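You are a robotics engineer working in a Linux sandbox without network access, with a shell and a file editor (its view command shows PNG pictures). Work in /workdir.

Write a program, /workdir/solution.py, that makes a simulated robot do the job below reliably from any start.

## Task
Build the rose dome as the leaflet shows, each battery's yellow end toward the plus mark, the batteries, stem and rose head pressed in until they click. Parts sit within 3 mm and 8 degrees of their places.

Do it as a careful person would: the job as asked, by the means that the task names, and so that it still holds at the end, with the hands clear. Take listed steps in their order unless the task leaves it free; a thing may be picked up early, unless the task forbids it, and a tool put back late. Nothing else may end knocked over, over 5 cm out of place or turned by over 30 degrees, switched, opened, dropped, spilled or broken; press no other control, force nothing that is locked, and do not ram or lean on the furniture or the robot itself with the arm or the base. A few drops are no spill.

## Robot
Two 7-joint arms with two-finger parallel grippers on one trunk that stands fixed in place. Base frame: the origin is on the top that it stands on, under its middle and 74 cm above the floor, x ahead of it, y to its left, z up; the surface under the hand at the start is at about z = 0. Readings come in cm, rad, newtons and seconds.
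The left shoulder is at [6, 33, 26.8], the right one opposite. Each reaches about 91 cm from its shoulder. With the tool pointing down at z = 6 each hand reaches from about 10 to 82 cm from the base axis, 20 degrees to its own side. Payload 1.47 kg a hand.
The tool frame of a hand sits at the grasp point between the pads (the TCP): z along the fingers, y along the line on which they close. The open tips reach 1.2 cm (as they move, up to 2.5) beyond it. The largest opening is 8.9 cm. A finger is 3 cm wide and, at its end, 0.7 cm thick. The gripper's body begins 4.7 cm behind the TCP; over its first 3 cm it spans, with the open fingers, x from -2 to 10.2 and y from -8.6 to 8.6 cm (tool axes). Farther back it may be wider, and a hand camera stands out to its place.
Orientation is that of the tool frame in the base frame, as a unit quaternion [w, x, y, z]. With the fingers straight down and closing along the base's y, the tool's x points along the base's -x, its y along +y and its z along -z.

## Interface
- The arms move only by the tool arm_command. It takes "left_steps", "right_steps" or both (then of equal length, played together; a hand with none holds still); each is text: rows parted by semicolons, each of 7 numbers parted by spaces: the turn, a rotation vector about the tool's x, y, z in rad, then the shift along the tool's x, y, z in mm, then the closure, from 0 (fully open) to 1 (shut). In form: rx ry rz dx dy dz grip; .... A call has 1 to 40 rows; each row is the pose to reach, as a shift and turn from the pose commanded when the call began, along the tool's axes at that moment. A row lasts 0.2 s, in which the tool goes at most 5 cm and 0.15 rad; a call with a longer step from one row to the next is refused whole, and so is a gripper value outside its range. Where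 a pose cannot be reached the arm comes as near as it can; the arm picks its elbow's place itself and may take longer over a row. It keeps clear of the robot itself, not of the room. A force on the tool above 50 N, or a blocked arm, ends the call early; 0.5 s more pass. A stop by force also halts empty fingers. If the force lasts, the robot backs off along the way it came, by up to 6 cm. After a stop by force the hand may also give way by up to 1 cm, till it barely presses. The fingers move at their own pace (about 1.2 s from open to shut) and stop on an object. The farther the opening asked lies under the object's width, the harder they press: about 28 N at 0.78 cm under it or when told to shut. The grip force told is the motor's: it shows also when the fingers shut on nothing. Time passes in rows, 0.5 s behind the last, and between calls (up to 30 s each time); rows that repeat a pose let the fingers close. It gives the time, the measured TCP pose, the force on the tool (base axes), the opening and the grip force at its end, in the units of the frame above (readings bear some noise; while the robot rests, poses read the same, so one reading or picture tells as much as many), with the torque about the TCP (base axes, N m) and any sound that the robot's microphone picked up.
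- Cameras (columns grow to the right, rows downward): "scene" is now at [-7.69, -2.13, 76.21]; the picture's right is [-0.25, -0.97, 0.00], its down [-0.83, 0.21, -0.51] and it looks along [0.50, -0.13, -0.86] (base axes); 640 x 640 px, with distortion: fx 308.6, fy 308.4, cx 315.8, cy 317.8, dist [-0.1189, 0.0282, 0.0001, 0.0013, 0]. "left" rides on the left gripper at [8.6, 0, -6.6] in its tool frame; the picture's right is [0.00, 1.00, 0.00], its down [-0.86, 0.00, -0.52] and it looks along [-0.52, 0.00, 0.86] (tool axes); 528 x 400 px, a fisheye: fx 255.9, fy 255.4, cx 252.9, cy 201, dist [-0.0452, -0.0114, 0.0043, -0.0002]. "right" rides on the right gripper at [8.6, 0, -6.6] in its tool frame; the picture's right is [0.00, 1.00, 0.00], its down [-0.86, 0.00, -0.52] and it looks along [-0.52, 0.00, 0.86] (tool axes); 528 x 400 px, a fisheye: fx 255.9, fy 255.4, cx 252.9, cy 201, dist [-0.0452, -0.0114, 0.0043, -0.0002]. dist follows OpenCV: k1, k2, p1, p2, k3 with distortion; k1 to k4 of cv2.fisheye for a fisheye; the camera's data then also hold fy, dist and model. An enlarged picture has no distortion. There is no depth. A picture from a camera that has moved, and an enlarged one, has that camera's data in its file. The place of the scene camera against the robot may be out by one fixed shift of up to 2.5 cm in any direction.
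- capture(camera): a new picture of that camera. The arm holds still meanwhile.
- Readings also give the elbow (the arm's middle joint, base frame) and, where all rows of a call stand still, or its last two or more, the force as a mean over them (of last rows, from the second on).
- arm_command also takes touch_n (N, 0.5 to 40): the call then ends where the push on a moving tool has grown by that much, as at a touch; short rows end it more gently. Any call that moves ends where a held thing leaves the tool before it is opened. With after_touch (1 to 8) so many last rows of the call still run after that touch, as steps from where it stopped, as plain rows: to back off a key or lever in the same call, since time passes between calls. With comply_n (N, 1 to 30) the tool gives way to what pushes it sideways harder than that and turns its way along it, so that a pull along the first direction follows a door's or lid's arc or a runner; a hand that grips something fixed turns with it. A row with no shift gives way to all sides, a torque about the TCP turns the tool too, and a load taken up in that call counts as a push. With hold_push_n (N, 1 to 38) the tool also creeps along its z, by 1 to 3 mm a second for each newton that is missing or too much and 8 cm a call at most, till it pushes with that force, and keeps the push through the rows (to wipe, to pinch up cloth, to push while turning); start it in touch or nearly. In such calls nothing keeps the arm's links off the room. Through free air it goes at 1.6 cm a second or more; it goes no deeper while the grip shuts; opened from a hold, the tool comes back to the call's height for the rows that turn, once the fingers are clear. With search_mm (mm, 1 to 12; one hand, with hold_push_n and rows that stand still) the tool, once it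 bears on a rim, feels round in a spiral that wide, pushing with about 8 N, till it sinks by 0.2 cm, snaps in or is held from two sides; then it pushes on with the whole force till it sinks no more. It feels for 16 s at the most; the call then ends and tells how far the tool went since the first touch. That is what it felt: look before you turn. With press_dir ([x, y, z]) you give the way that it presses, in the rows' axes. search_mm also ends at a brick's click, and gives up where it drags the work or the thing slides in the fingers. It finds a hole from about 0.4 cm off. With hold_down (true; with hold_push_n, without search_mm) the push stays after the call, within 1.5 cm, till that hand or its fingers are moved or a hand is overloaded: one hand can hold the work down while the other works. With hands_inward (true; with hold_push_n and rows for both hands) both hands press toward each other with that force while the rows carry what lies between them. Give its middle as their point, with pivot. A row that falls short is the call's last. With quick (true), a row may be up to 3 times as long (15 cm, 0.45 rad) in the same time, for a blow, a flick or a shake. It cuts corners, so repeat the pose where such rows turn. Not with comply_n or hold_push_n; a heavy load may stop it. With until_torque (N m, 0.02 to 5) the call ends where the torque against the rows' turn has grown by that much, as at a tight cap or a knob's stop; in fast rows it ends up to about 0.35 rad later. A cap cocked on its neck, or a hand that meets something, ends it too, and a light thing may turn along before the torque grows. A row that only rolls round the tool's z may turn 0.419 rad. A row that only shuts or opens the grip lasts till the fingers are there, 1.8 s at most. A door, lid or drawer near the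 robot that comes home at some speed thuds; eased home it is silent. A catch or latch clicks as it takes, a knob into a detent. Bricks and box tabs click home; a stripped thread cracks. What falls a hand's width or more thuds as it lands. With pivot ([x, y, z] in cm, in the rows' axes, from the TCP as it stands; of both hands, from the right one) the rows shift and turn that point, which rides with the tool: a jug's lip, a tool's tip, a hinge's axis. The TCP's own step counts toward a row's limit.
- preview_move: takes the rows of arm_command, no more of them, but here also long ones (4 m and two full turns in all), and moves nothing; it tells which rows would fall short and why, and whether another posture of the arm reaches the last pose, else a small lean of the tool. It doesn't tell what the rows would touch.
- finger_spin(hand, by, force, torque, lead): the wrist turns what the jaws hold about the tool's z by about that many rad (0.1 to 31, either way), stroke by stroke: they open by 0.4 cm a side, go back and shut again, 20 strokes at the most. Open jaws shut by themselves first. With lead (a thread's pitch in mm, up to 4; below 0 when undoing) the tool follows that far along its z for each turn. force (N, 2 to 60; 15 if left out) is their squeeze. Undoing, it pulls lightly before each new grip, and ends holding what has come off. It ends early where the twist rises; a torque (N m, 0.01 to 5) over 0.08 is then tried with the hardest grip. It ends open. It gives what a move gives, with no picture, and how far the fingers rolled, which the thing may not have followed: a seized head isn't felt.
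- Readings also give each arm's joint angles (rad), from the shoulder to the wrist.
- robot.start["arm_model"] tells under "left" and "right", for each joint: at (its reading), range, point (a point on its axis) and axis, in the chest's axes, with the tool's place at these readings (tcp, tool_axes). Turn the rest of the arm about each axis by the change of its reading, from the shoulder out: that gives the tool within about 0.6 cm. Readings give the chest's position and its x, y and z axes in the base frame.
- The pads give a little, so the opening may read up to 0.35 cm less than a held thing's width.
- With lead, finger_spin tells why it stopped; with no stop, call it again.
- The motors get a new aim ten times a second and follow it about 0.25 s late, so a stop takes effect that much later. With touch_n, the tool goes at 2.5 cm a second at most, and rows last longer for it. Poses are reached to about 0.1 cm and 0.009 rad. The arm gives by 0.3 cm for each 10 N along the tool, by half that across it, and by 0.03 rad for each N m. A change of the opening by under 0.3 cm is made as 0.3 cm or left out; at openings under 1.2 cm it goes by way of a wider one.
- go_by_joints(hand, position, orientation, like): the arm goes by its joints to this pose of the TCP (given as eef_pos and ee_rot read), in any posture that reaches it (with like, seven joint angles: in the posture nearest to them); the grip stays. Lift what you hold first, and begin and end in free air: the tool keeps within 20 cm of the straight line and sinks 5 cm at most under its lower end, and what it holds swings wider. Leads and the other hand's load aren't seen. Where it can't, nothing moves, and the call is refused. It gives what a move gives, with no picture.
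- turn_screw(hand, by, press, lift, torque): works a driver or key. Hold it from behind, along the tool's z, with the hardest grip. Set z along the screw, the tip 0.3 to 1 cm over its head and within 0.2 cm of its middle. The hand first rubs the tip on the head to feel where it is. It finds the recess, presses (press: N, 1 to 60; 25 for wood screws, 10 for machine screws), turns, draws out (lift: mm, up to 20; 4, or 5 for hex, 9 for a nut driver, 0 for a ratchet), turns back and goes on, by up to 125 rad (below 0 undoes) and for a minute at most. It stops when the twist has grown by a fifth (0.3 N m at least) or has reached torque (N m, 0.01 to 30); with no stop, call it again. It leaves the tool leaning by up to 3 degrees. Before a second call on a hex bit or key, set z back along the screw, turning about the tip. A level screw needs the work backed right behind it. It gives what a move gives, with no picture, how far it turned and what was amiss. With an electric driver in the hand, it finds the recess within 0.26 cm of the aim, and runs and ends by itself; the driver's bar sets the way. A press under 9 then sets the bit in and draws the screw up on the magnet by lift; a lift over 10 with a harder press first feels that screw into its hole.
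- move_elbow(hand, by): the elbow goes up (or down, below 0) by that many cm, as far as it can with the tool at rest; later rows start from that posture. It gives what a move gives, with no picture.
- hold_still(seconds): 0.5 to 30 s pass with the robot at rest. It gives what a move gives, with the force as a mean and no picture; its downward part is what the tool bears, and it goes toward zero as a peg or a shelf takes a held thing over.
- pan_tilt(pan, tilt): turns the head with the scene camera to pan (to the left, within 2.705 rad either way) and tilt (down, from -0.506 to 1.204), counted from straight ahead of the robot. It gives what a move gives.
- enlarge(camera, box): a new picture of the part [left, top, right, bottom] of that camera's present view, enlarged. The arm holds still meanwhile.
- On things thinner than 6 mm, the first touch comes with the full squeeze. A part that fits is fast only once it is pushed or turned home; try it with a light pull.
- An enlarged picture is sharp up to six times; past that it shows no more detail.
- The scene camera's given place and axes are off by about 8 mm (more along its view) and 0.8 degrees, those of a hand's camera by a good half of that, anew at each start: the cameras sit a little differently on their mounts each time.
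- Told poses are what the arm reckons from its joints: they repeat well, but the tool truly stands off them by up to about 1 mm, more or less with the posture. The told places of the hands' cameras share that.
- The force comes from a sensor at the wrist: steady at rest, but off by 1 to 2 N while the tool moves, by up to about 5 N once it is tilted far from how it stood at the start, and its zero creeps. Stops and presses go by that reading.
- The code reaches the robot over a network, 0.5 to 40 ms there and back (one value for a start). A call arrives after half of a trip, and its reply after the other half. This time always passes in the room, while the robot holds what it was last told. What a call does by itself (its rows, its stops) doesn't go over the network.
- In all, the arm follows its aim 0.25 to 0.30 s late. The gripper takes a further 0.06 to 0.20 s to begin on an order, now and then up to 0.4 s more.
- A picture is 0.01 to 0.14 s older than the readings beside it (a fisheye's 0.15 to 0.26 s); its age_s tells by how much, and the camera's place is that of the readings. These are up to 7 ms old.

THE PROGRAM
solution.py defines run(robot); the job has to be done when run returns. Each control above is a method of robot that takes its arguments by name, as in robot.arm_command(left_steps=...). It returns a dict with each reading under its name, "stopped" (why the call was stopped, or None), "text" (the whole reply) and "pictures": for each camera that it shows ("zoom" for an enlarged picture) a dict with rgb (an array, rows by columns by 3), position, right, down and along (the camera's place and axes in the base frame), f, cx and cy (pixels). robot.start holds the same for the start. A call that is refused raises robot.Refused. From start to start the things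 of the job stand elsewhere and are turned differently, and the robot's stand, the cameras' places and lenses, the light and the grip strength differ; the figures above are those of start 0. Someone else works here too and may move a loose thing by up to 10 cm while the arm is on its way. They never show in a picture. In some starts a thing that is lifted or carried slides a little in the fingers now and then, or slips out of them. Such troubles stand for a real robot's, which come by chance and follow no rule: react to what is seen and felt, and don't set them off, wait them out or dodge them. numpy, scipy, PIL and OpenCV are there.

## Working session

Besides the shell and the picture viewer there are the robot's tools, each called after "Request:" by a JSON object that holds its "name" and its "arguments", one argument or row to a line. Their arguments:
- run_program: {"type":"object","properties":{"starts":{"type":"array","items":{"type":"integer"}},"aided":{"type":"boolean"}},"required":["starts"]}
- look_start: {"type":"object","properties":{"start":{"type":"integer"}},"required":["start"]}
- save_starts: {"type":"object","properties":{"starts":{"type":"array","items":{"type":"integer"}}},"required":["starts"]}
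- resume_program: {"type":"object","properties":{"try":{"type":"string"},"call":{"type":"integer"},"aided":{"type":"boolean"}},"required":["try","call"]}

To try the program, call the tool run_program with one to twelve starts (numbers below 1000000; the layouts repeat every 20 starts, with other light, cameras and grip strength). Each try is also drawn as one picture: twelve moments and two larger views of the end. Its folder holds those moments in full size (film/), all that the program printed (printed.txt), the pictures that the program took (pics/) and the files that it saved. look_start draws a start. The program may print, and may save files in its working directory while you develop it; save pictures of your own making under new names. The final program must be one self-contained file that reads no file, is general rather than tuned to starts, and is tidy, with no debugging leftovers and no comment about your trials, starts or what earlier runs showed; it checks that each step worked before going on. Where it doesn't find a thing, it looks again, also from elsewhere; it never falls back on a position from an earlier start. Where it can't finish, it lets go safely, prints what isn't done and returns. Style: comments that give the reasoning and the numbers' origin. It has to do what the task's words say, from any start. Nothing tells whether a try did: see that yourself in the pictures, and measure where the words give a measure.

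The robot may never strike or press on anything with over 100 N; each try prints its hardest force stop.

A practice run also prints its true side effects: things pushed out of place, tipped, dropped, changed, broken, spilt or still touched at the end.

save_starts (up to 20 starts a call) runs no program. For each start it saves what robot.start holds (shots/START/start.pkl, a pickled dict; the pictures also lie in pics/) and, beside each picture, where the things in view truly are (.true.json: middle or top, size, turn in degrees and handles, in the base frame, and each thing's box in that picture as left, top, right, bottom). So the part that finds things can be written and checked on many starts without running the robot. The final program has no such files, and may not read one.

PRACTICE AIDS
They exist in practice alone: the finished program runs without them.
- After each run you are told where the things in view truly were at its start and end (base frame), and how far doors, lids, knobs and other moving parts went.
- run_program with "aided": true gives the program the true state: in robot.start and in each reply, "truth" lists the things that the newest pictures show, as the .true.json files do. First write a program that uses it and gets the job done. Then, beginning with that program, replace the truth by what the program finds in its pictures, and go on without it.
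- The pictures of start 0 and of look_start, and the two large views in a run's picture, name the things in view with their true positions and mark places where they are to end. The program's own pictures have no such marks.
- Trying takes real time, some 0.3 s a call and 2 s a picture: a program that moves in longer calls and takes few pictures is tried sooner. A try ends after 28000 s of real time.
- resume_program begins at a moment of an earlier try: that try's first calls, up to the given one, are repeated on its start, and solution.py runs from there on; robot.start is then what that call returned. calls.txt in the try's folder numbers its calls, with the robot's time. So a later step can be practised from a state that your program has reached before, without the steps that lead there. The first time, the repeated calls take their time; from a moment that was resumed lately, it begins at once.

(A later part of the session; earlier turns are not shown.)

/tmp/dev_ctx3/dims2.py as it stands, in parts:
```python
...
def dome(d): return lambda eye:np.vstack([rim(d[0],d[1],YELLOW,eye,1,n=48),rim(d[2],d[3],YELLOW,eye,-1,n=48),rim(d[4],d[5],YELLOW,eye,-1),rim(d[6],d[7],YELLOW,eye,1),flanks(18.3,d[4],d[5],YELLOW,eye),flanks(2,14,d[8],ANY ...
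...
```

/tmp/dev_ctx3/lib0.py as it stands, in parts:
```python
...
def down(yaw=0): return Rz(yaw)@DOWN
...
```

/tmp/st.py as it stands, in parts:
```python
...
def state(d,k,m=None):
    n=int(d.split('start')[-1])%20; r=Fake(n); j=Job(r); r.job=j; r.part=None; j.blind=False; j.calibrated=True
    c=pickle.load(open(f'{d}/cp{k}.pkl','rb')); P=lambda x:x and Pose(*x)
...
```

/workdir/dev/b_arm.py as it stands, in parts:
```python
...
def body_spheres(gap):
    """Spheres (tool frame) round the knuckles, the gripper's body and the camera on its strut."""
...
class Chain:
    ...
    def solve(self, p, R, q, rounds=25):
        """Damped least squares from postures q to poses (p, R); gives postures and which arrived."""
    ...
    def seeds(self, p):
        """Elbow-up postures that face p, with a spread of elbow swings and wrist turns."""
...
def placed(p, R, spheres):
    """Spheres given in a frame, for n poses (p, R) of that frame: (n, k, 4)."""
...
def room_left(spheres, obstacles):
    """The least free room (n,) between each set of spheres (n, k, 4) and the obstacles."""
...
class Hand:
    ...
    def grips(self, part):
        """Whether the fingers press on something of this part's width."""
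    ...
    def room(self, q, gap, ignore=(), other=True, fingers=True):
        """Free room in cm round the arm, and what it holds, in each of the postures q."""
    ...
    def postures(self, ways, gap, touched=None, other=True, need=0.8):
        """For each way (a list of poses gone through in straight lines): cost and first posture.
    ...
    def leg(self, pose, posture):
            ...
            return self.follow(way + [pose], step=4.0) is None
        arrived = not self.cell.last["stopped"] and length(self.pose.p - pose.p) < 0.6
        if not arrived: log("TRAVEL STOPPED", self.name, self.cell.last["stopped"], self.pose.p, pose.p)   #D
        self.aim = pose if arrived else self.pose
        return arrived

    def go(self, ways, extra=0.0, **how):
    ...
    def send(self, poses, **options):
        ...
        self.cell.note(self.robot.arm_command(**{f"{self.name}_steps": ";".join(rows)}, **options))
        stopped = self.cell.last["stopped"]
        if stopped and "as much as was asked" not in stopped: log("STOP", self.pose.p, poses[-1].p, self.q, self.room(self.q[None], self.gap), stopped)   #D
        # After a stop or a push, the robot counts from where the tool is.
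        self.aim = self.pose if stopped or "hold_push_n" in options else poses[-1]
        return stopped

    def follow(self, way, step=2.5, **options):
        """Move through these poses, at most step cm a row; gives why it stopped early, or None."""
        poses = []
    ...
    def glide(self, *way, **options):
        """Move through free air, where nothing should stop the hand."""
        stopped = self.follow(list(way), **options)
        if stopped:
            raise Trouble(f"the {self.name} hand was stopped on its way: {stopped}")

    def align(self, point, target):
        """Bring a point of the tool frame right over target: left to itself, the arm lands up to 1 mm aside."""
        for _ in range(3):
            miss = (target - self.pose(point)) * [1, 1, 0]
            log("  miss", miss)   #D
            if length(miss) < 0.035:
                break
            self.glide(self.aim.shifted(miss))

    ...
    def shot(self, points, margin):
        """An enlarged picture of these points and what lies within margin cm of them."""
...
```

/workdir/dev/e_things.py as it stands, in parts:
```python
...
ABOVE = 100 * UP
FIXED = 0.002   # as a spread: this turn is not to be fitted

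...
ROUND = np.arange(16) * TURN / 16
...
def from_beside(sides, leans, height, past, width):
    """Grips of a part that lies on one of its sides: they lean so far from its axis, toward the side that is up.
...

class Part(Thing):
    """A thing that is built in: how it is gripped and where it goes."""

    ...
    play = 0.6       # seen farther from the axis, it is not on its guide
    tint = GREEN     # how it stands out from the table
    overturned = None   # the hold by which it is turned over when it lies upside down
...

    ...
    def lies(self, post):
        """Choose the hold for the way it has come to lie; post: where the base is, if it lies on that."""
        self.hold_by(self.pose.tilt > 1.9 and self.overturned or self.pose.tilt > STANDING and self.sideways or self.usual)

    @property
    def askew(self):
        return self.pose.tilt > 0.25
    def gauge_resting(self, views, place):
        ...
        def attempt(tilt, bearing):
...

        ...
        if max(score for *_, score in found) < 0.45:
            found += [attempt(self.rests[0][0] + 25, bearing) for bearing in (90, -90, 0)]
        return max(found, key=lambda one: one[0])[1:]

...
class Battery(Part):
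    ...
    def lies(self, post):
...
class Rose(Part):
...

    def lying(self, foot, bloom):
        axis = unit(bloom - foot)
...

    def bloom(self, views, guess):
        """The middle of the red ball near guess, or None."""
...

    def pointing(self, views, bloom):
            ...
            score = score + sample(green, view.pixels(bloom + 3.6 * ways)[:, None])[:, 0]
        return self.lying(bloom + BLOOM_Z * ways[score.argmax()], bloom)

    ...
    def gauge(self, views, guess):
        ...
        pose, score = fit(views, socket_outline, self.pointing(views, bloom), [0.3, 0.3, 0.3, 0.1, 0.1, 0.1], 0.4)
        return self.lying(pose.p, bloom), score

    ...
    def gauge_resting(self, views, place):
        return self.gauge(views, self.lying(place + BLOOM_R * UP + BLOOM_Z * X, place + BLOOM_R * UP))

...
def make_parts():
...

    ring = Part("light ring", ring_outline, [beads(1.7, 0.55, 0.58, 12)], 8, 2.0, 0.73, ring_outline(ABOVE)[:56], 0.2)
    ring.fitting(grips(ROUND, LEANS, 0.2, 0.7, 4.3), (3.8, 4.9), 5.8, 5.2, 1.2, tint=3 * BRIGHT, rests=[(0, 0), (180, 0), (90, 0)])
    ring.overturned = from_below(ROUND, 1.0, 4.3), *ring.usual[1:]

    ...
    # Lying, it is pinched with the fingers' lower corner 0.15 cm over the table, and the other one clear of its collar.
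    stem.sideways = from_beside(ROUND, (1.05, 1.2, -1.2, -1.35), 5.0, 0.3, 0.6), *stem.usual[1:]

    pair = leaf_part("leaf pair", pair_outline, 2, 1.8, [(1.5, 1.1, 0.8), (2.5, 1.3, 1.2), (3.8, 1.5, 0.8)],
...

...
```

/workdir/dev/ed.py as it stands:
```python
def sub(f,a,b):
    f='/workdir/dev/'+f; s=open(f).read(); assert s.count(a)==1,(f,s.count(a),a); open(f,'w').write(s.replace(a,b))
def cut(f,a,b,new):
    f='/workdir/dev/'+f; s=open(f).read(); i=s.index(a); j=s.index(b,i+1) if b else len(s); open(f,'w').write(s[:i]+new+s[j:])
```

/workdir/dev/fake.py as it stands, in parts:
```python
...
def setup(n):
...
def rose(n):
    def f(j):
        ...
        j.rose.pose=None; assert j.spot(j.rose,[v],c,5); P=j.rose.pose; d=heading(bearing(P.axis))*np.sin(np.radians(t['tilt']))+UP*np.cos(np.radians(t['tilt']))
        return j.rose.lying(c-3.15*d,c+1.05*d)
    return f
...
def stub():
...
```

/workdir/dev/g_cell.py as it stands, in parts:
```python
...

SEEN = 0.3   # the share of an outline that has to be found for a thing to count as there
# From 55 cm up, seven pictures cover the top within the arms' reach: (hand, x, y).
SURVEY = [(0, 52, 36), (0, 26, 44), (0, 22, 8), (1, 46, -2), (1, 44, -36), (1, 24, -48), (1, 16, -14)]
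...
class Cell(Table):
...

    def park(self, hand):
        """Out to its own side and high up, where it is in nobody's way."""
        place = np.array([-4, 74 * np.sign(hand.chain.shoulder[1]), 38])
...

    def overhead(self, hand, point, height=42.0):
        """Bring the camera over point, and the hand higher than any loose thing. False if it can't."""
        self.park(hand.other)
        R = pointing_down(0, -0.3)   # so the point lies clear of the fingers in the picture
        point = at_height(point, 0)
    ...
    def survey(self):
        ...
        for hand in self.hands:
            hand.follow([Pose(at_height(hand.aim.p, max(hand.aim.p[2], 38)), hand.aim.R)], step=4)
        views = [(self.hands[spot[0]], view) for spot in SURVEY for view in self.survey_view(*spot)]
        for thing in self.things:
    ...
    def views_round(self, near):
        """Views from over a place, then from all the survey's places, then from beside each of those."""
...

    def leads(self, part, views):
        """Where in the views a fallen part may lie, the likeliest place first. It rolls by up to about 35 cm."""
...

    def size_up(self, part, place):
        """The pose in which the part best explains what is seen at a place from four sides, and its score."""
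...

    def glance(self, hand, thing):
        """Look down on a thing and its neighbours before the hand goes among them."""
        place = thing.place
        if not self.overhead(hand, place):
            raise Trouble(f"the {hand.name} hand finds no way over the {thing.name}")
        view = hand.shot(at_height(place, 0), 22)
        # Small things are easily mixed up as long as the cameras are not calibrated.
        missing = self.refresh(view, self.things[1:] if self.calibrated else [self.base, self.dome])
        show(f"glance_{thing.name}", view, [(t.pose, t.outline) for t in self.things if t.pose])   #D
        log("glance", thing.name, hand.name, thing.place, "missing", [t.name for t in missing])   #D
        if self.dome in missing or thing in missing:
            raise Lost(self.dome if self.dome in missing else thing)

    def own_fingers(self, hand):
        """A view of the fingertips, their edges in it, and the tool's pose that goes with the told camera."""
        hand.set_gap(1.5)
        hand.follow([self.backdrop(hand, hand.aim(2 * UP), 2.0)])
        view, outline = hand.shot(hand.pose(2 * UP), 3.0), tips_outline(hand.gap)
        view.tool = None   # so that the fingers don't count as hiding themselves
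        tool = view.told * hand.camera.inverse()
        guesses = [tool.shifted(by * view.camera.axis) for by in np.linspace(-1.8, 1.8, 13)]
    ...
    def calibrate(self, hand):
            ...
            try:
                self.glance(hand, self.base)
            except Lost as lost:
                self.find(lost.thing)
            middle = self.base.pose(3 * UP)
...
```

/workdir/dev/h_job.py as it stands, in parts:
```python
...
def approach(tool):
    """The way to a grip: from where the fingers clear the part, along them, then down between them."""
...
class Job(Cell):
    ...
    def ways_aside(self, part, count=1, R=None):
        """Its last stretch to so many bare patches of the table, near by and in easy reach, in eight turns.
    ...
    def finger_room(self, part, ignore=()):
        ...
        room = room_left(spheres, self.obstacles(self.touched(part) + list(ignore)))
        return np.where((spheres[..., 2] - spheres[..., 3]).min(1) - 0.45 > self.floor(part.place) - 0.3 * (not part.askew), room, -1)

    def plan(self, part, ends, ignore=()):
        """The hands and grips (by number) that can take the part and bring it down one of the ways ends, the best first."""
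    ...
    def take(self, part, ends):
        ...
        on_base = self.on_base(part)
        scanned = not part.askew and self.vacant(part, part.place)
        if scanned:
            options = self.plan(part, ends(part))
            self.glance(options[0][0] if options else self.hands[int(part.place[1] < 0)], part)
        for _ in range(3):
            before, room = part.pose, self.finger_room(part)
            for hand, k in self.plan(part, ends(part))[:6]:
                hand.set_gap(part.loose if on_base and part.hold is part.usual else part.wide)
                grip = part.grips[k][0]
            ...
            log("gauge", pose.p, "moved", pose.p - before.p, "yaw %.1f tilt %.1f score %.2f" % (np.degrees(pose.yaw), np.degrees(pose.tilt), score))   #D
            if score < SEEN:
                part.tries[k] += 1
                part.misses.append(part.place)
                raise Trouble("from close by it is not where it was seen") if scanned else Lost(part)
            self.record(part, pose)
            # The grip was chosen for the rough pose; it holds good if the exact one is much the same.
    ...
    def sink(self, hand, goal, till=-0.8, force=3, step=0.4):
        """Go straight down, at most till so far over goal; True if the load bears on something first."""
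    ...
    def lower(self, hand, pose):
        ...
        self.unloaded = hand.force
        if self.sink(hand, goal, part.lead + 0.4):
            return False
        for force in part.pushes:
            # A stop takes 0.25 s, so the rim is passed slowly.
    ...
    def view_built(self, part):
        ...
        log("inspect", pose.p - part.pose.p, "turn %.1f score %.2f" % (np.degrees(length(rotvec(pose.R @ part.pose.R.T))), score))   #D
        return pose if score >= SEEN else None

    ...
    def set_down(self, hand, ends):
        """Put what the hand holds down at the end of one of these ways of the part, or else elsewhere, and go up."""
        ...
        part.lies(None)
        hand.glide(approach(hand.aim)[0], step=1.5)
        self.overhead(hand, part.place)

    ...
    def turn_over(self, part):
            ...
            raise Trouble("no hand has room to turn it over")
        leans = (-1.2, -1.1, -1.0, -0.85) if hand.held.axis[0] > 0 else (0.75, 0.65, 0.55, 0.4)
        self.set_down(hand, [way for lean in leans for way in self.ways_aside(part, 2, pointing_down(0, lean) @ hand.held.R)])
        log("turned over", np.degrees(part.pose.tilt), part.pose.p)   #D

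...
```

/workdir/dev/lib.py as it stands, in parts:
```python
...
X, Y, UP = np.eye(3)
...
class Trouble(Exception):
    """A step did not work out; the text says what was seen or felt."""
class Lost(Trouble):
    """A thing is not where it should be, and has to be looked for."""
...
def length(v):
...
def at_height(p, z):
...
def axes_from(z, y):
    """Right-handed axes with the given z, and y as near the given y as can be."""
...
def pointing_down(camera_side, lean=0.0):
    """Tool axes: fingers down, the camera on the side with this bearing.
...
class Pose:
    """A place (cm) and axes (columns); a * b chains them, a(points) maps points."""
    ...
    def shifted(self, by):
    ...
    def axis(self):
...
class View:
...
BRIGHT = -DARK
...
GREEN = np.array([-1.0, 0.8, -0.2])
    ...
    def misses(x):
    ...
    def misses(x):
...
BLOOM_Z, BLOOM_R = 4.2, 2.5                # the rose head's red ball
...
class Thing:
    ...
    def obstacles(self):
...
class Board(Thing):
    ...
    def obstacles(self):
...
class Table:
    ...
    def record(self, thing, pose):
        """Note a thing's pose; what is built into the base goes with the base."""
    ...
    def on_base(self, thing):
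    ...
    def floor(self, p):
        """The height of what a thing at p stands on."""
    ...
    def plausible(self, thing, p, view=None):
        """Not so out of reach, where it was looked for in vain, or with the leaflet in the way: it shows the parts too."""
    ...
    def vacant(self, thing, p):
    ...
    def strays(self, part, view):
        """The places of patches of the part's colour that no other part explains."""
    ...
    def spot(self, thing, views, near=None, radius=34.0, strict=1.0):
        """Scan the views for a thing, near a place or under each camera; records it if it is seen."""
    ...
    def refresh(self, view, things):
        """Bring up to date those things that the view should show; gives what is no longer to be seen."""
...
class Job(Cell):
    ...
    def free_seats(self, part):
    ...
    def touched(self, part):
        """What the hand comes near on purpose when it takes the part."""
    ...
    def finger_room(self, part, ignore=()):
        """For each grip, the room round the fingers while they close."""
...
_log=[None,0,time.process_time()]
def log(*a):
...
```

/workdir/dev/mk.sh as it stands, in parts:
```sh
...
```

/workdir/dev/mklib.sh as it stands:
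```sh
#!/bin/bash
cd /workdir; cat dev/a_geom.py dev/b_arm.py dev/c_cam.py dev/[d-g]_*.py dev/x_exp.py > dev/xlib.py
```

```bash
cd /workdir && mkdir -p dev_bak_049 && cp dev/*.py dev_bak_049/ && python3 - <<'E'
import sys; sys.path.insert(0,'dev')
from ed import *
# --- stops in free air
sub('b_arm.py',"""        arrived = not self.cell.last["stopped"] and length(self.pose.p - pose.p) < 0.6
        if not arrived: log("TRAVEL STOPPED", self.name, self.cell.last["stopped"], self.pose.p, pose.p)   #D
        self.aim = pose if arrived else self.pose
        return arrived
""","""        stopped = self.cell.last["stopped"]
        arrived = not stopped and length(self.pose.p - pose.p) < 0.6
        if not arrived: log("TRAVEL STOPPED", self.name, stopped, self.pose.p, pose.p)   #D
        self.aim = pose if arrived else self.pose
        if stopped:
            self.cell.bumped(self, stopped)
        return arrived
""")
sub('b_arm.py',"""        stopped = self.follow(list(way), **options)
        if stopped:
            raise Trouble(f"the {self.name} hand was stopped on its way: {stopped}")
""","""        stopped = self.follow(list(way), **options)
        if stopped:
            if self.cell.last["stopped"]:
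                self.cell.bumped(self, stopped)
            raise Trouble(f"the {self.name} hand does not get through: {stopped}")

    def rise(self, height):
        \"\"\"Straight up, feeling for what may be in the way.\"\"\"
        if self.aim.p[2] < height - 1:
            self.follow([Pose(at_height(self.aim.p, height), self.aim.R)], touch_n=10)
""")
sub('g_cell.py',"""    def park(self, hand):
""","""    def bumped(self, hand, how):
        \"\"\"A hand has met something in free air. No hand goes down again till the tallest thing is found anew.\"\"\"
        tall = self.base if self.dome.seat or not self.dome.pose else self.dome
        self.blind = True
        raise Lost(tall, f"may be what stopped the {hand.name} hand: {how}")

    def park(self, hand):
""")
sub('g_cell.py',"""        self.park(hand.other)
        R = pointing_down(0, -0.3)""","""        if self.blind:
            hand.rise(32)
        self.park(hand.other)
        R = pointing_down(0, -0.3)""")
sub('g_cell.py',"""            hand.follow([Pose(at_height(hand.aim.p, max(hand.aim.p[2], 38)), hand.aim.R)], step=4)
""","""            hand.rise(38)
""")
# --- the dome is looked at before a hand goes down
cut('g_cell.py',"    def glance(self, hand, thing):","    def own_fingers",'''    def glance(self, hand, thing):
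        """Look down on a thing and its neighbours before the hand goes among them."""
        place = thing.place
        hand = next((one for one in (hand, hand.other) if self.overhead(one, place)), None)
        if hand is None:
            raise Trouble(f"no hand finds a way over the {thing.name}")
        view = hand.shot(at_height(place, 0), 22)
        # Small things are easily mixed up as long as the cameras are not calibrated.
        missing = self.refresh(view, self.things[1:] if self.calibrated else [self.base, self.dome])
        show(f"glance_{thing.name}", view, [(t.pose, t.outline) for t in self.things if t.pose])   #D
        log("glance", thing.name, hand.name, thing.place, "missing", [t.name for t in missing])   #D
        if self.dome in missing or thing in missing:
            raise Lost(self.dome if self.dome in missing else thing)

    def mind_dome(self, hand):
        """The loose dome is tall enough for an arm to strike, so it is looked at anew before each trip down."""
        if self.dome.pose and not self.dome.seat:
            self.glance(hand, self.dome)

''')
sub('g_cell.py',"""            try:
                self.glance(hand, self.base)
""","""            try:
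                self.mind_dome(hand)
                self.glance(hand, self.base)
""")
cut('g_cell.py',"    def leads(self, part, views):","    def size_up",'''    def leads(self, part, views, patches):
        """Where in the views a fallen part may lie, the likeliest place first. It rolls by up to about 35 cm."""
        near = part.last_place
        leads = [(length((place - near)[:2]), place) for view in views * patches for place in self.strays(part, view)]
        leads += [(10.0, near)] * self.plausible(part, near)   # on the moss, green does not show
        if self.spot(part, views):
            leads.append((min(length((part.place - near)[:2]), 5.0), part.place))
        part.pose, part.last_place = None, near
        return [place for far, place in sorted(leads, key=lambda lead: lead[0]) if far < 35]

    def pick_out(self, part):
        """Look for a part that may have fallen, at up to eight places from close by, and record how it lies."""
        looked, pose, best = [], None, SEEN + 0.05
        self.mind_dome(self.hands[int(part.last_place[1] < 0)])
        for count, views in enumerate(self.views_round(part.last_place)):
            # Much else is as pale as the ring, so such patches only count once its shape has not shown anywhere.
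            for place in self.leads(part, views, part is not self.ring or count > len(SURVEY)):
                # Another green thing may score up to 0.4; more than that is the part itself.
                if best < 0.45 and len(looked) < 8 and all(length((place - other)[:2]) > 2.5 for other in looked):
                    looked.append(place)
                    found, score = self.size_up(part, place)
                    part.misses += [place] * ((score < SEEN) + (score < 0.2))
                    if score > best:
                        pose, best = found, score
            if pose or len(looked) == 8:
                break
        self.record(part, pose)
        if pose:
            part.misses *= best < 0.45
            part.lies(self.base.place if self.on_base(part) else None)

''')
cut('h_job.py',"        scanned = not part.askew","        for _ in range(3):\n            before","""        options = self.plan(part, ends(part))
        hand = options[0][0] if options else self.hands[int(part.place[1] < 0)]
        self.mind_dome(hand)
        if part is not self.dome and not part.askew and self.vacant(part, part.place):
            self.glance(hand, part)
""")
sub('h_job.py',"""            if score < SEEN:
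                part.tries[k] += 1
                part.misses.append(part.place)
                raise Trouble("from close by it is not where it was seen") if scanned else Lost(part)
""","""            if score < part.seen:
                part.tries[k] += 1
                part.misses.append(part.place)
                raise Lost(part)
""")
sub('h_job.py',"return pose if score >= SEEN else None","return pose if score >= part.seen else None")
sub('h_job.py',"self.floor(part.place) - 0.3 * (not part.askew), room, -1)","self.floor(part.place) - (0.12 if part.askew else 0.3), room, -1)")
sub('h_job.py',"""        if self.sink(hand, goal, part.lead + 0.4):
            return False
""","""        # The force reads up to 2 N off while the tool moves, so a first light touch may be none.
        if all(self.sink(hand, goal, part.lead + 0.4, force) for force in (3, 5)):
            return False
""")
sub('h_job.py',"hand.glide(approach(hand.aim)[0], step=1.5)\n        self.overhead","hand.follow(approach(hand.aim)[:1], step=1.5)\n        self.overhead")
cut('h_job.py',"        leans = (-1.2, -1.1","        log(\"turned over\"","""        # The farther it leans, the higher the hand has to stay for its body to clear the table: (lean, by how much).
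        leans = (((-1.3, 2.2), (-1.15, 1.3), (-1.0, 0.6), (-0.85, 0)) if hand.held.axis[0] > 0 else
                 ((0.85, 2.2), (0.75, 1.3), (0.6, 0.6), (0.45, 0)))
        self.set_down(hand, [[pose.shifted(higher * UP) for pose in way] for lean, higher in leans
                             for way in self.ways_aside(part, 2, pointing_down(0, lean) @ hand.held.R)])
""")
# --- parts
sub('g_cell.py',"SEEN = 0.3   # the share of an outline that has to be found for a thing to count as there\n","")
sub('e_things.py',"FIXED = 0.002","SEEN = 0.3      # the share of an outline that has to be found for a thing to count as there\nFIXED = 0.002")
sub('e_things.py',"""    tint = GREEN     # how""","""    seen = SEEN      # the share of its outline from which it counts as being the right way up
    tint = GREEN     # how""")
sub('e_things.py',"""5.2, 1.2, tint=3 * BRIGHT, rests=[(0, 0), (180, 0), (90, 0)])""","""5.2, 1.2,
                 seen=0.5, tint=3 * BRIGHT, rests=[(0, 0), (180, 0), (90, 0)])""")
sub('e_things.py',"""            found += [attempt(self.rests[0][0] + 25, bearing) for bearing in (90, -90, 0)]
""","""            found += [attempt(tilt + 25, bearing) for tilt, _ in self.rests[:2] for bearing in (90, -90, 0)]
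""")
sub('e_things.py',"""class Part(Thing):
""","""def lying(foot, axis):
    \"\"\"The pose of a round part with this foot and axis, its x upward.\"\"\"
    return Pose(foot, axes_from(axis, np.cross(axis, UP) + 1e-6 * Y))


class Part(Thing):
""")
sub('e_things.py',"""self.sideways or self.usual)
""","""self.sideways or self.usual)
        if self.hold is self.sideways and not self.turns:
            self.pose = lying(self.pose.p, self.pose.axis)
""")
cut('e_things.py',"    def lying(self, foot, bloom):","    def bloom(self","")
sub('e_things.py',"self.lying(bloom + BLOOM_Z * ways[score.argmax()], bloom)","lying(bloom + BLOOM_Z * ways[score.argmax()], -ways[score.argmax()])")
sub('e_things.py',"return self.lying(pose.p, bloom), score","return lying(pose.p, bloom - pose.p), score")
sub('e_things.py',"self.lying(place + BLOOM_R * UP + BLOOM_Z * X, place + BLOOM_R * UP))","lying(place + BLOOM_R * UP + BLOOM_Z * X, -X))")
sub('e_things.py',"""    stem.sideways = from_beside(ROUND, (1.05, 1.2, -1.2, -1.35), 5.0, 0.3, 0.6), *stem.usual[1:]
""","""    stem.sideways = [(grip, cost + height - 5) for height in (5.0, 6.5, 8.3)
                     for grip, cost in from_beside([0], (1.05, 1.2, -1.2, -1.35, -1.5), height, 0.3, 0.6)], stem.widths, 1.7
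""")
sub('fake.py',"j.rose.lying(c-3.15*d,c+1.05*d)","lying(c-3.15*d,d)")
sub('fake.py',"r.job=j; r.part=None;","r.job=j; r.part=None; j.calibrated=True;")
E
grep -n "lying(" dev/[a-h]_*.py | cut -c1-140; dev/mk.sh && python3 /tmp/st.py | cut -c1-230
```

```text
dev/e_things.py:201:def lying(foot, axis):
dev/e_things.py:242:            self.pose = lying(self.pose.p, self.pose.axis)
dev/e_things.py:363:        return lying(bloom + BLOOM_Z * ways[score.argmax()], -ways[score.argmax()])
dev/e_things.py:375:        return lying(pose.p, bloom - pose.p), score
dev/e_things.py:380:        return self.gauge(views, lying(place + BLOOM_R * UP + BLOOM_Z * X, -X))
2596 solution.py
2002 [ 26.25 -17.36   0.7 ] 95.0 floor 0.0 best lows [ 0.03  0.03  0.03  0.02 -0.   -0.09] ok [0 1 2 3 4 5 6 7 8] [0.48 0.48 0.48 0.47 0.45 0.36 0.36 0.36 0.35]
   left [ inf 2.94  inf  inf  inf  inf 3.26  inf  inf] [1.02 2.31 0.98 0.88 1.97 0.47 1.41 0.91 0.88] 15
   right [ inf 2.76  inf  inf  inf  inf 3.1   inf  inf] [0.85 2.09 0.78 0.76 1.74 0.29 1.19 0.73 0.7 ] 15
2007 [ 36.43 -14.65   0.85] 94.0 floor 0.0 best lows [0.23 0.23 0.23 0.22 0.2  0.13] ok [ 5 10 11 12 13 14] [-0.11  0.37  0.1   0.1  -0.03 -0.07]
   left [2.61 2.06 2.13 1.92 2.03 2.14] [0.67 0.68 0.71 0.55 0.63 0.91] 15
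   right [3.76 3.25 3.35 3.16 3.24 3.1 ] [0.39 0.39 0.49 0.67 0.69 0.85] 15
2216 [37.44 37.63  1.79] 94.0 floor 1.0 best lows [0.14 0.14 0.14 0.13 0.11 0.02] ok [ 0  1  2  3  5  6  7  8 10 11 12] [ 0.19  0.04  0.04 -0.11  0.48  0.47  0.47  0.21  0.67  0.63  0.63]
   left [inf inf inf inf inf inf inf inf inf inf inf] [0.92 2.27 0.51 0.67 0.36 1.37 0.52 0.53 0.37 0.48 0.52] 15
   right [inf inf inf inf inf inf inf inf inf inf inf] [0.92 2.18 0.77 0.99 0.37 1.28 0.73 0.92 0.37 0.39 0.65] 15
2003 [42.18 28.71  1.86] 95.0 floor 1.0 best lows [0.15 0.15 0.15 0.14 0.12 0.02] ok [0 1 2 3 4 5 6 7 8 9] [0.6  0.6  0.6  0.59 0.52 0.47 0.47 0.47 0.46 0.44]
   left [ inf 3.68 4.34 2.37 1.71  inf  inf  inf 2.91 1.66] [1.16 2.42 0.67 0.85 1.97 0.61 1.52 0.67 0.74 1.21] 15
   right [1.33 0.92 0.79 0.77 0.95 1.98 1.   0.87 0.71 0.68] [1.18 2.42 0.84 1.09 2.5  0.63 1.51 0.83 0.85 1.49] 15
2003 [41.69 28.65  1.78] 95.0 floor 1.0 best lows [ 0.08  0.07  0.07  0.06  0.05 -0.05] ok [0 1 2 3 4 5 6 7 8 9] [0.53 0.52 0.52 0.51 0.5  0.4  0.39 0.39 0.38 0.37]
   left [ inf 3.96  inf 2.36 1.7   inf  inf  inf 3.23 1.78] [1.16 2.42 0.67 0.85 1.97 0.61 1.52 0.67 0.74 1.21] 15
   right [1.58 0.97 0.84 0.68 0.86 2.21 1.03 0.92 0.76 0.72] [1.18 2.42 0.84 1.09 2.5  0.63 1.51 0.83 0.85 1.49] 15
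2111 [43.28 26.46  1.67] 84.0 floor 1.0 best lows [ 0.05  0.04  0.03 -3.9  -3.94 -3.97] ok [0 2 4] [0.57 0.56 0.55]
   left [1.48 1.41 1.38] [1.42 1.54 1.98] 6
   right [2.67 2.89 3.02] [1.45 1.56 1.82] 6
```

```bash
cd /workdir && cat > /tmp/st2.py <<'E'
import sys; sys.path.insert(0,'/tmp')
from st import *
lib._log[0]=open('/tmp/l.txt','w')
for s in (2002,2216):
  j,p=state(f'/workdir/runs/049_start{s}',4,'rest_stem')
  print(p.pose.axis,[(t.name,t.place.round(1)) for t in j.things if t.pose and not t.seat and length((t.place-p.place)[:2])<26], j.base.place)
E
python3 /tmp/st2.py
```

```text
[-0.23  0.97 -0.08] [('base', array([21.8, -1.5,  0. ])), ('bow', array([ 23.2, -30.8,   0. ])), ('stem', array([ 26.2, -17.4,   0.7]))] [21.8  -1.45  0.  ]
[-1.    0.05 -0.08] [('peg board', array([38.2, 31.6,  0. ])), ('rose head', array([35.6, 27.9,  3.5])), ('leaf pair', array([55.8, 26.9,  0. ])), ('leaf trio', array([40.9, 20.4,  1. ])), ('stem', array([37.4, 37.6,  1.8]))] [27.91 -2.17  0.  ]
```

```bash
cd /workdir && cat > /tmp/st2.py <<'E'
import sys; sys.path.insert(0,'/tmp')
from st import *
lib._log[0]=open('/tmp/l.txt','w')
for s,h,k in ((2002,1,4),(2002,1,0),(2216,0,7),(2216,0,5)):
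  j,p=state(f'/workdir/runs/049_start{s}',4,'rest_stem'); h=j.hands[h]
  way=approach(p.pose*p.grips[k][0])[::2]; print(s,k,way[1].p,way[1].axis,way[1].R[:,0])
  for w in way:
    q=np.vstack([h.chain.seeds(w.p),h.q]); q,ok=h.chain.solve(np.tile(w.p,(11,1)),np.tile(w.R,(11,1,1)),q); print(ok.sum(),h.room(q[ok],p.wide,[p],False))
    S=placed(w.p[None],w.R[None],body_spheres(p.wide)); print([(i,round(float(room_left(S,[o])[0]),1)) for i,o in enumerate(j.obstacles([p])) if room_left(S,[o])[0]<2])
E
python3 /tmp/st2.py
```

```text
2002 4 [ 25.32 -13.53   2.65] [ 0.04 -0.15 -0.99] [-0.23  0.96 -0.15]
11 [6.33 6.33 6.33 6.33 6.33 6.33 6.33 6.33 6.33 6.33 6.33]
[]
11 [-0. -0. -0. -0. -0. -0. -0. -0. -0. -0. -0.]
[(12, 0.7), (15, 0.6), (23, 0.1)]
2002 0 [ 25.03 -12.31   2.83] [ 0.13 -0.55 -0.82] [ 0.19 -0.8   0.57]
5 [3.93 3.93 3.93 3.93 3.93]
[]
4 [-0.29 -0.29 -0.29 -0.29]
[(12, 0.2), (15, 0.1), (23, -0.3)]
2216 7 [31.19 37.93  3.83] [ 0.43 -0.02 -0.9 ] [-0.9   0.04 -0.43]
0 []
[]
0 []
[]
2216 5 [30.77 37.95  3.83] [ 0.56 -0.03 -0.83] [ 0.83 -0.04  0.56]
0 []
[]
0 []
[]
```

```bash
cd /workdir && python3 - <<'E'
import sys; sys.path.insert(0,'dev')
from ed import *
sub('e_things.py',"(1.05, 1.2, -1.2, -1.35, -1.5)","(1.05, 1.2, 1.55, -1.2, -1.35, -1.5)")
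sub('g_cell.py',"            part.misses *= best < 0.45\n","            part.misses = part.misses if best < 0.45 else []\n")
sub('g_cell.py',"""        leads = [(length((place - near)[:2]), place) for view in views * patches for place in self.strays(part, view)]
""","""        leads = [(length((place - near)[:2]), place) for view in views if patches for place in self.strays(part, view)]
""")
E
dev/mk.sh; export OMP_NUM_THREADS=1 OPENBLAS_NUM_THREADS=1; (python3 dev/fake.py 0 1 2 3 4 5 6 7 8 9 > /tmp/f0.txt 2>&1 &  python3 dev/fake.py 10 11 12 13 14 15 16 17 18 19 > /tmp/f1.txt 2>&1; wait); cat /tmp/f0.txt /tmp/f1.txt | cut -c1-200
```

```text
2596 solution.py
0 23s 107 146 l r r r l r r r l r r
1 21s 100 146 r r l r l l l l l l l
2 24s 105 146 l l l l l l l l r r l
3 23s 92 146 l l l l l l l l l r l
4 22s 96 146 l l r l l l l l l r r
5 25s 103 146 l l l l l r l r r r l
6 26s 105 156 r r r r l l l l r r r
7 24s 86 146 l l l l l l l l r r r
8 25s 111 146 r r l r l l l r r r l
9 24s 116 146 l l l r l r l r l r r
10 24s 107 156 r l l l l l l l l r l
11 23s 105 146 l l l r l l r r l r r
12 24s 91 146 r l l l l l l l r r r
13 25s 96 146 l l l l l r r l l r r
14 22s 112 146 l r r r l r l l r r r
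15 24s 96 146 r r r r l l l l l r l
16 24s 92 146 r r r r l l l l l r r
17 23s 97 146 r r l l l l r l r r r
18 20s 99 133 l r r r l l l l [rose head: no hand has room to take it and build it in] r l
19 21s 96 146 r r r r l l l r l l l
```

```bash
cd /workdir && grep -A12 "===== rose" /tmp/fake18.txt | cut -c1-200; cat > /tmp/r18.py <<'E'
import sys; sys.path.insert(0,'/workdir/dev')
from fake import *
stub(); lib._log[0]=open('/tmp/l.txt','w')
r,j=setup(18); j.blind=False
for h in j.hands: h.follow([Pose(at_height(h.aim.p,38),h.aim.R)])
for p in j.parts[:8]: p.seat=j.free_seats(p)[0]; p.pose=j.base.pose*p.seat
p=j.rose; print(p.place,p.pose.axis,[(t.name,t.place.round(1)) for t in j.things if t.pose and not t.seat])
for low in (-.05,.3,.45):
  for h in j.hands:
    h.chain.low[3]=low
    takes=[approach(p.pose*g)[::2] for g,_ in p.grips]; c,q=h.postures(takes,p.wide,j.touched(p),other=False); print(low,h.name,c.round(1),q[np.isfinite(c),3])
print(j.finger_room(p))
E
python3 /tmp/r18.py; grep -h -A6 "===== rose" runs/04[4-7]_start*[13579]8/log.txt | grep -E "^(plan|MAKE)" | cut -c1-150
```

```text
===== rose head
plan rose head 0 []
glance dome left [ 51.4 -34.2   0. ] missing []
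glance rose head left [32.31 30.2   1.94] missing []
plan rose head 0 []
plan rose head 0 []
plan rose head 0 []
MAKE WAY rose head
plan rose head 0 []
glance dome left [ 51.4 -34.2   0. ] missing []
glance rose head left [32.31 30.2   1.94] missing []
plan rose head 0 []
plan rose head 0 []
[32.31 30.2   1.94] [-0.18  0.67 -0.72] [('leaflet', array([54.4, -1.1,  0. ])), ('peg board', array([43.8, 35.5,  0. ])), ('rest', array([28.7, 24.6,  0. ])), ('base', array([22.3,  5.8,  0. ])), ('rose head', array([32.3, 30.2,  1.9])), ('dome', array([ 51.4, -34.2,   0. ])), ('bow', array([ 30.2, -24.1,   0. ]))]
-0.05 left [inf inf inf inf inf inf inf inf inf inf inf inf inf inf inf 3.3 2.7 4.5] [2.81 2.63 2.97]
-0.05 right [inf inf inf inf inf inf inf inf inf inf inf inf inf inf inf inf inf inf] []
0.3 left [inf inf inf inf inf inf inf inf inf inf inf inf inf inf inf 3.3 2.7 4.5] [2.81 2.63 2.97]
0.3 right [inf inf inf inf inf inf inf inf inf inf inf inf inf inf inf inf inf inf] []
0.45 left [inf inf inf inf inf inf inf inf inf inf inf inf inf inf inf 3.3 2.7 4.5] [2.81 2.63 2.97]
0.45 right [inf inf inf inf inf inf inf inf inf inf inf inf inf inf inf inf inf inf] []
[-0.55 -1.   -1.   -0.24 -0.82 -0.46 -0.22 -0.66 -0.54 -0.26 -0.5  -0.39 -0.26 -0.45 -0.21 -0.22 -1.   -1.  ]
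plan rose head 3 [(5.8, 'l', 1.48, 0.59), (7.6, 'l', 1.48, 0.27), (7.8, 'l', 1.31, 0.27)]
plan rose head 4 [(5.7, 'l', 1.31, 0.63), (5.8, 'l', 1.48, 0.66), (8.0, 'l', 1.48, 0.22)]
```

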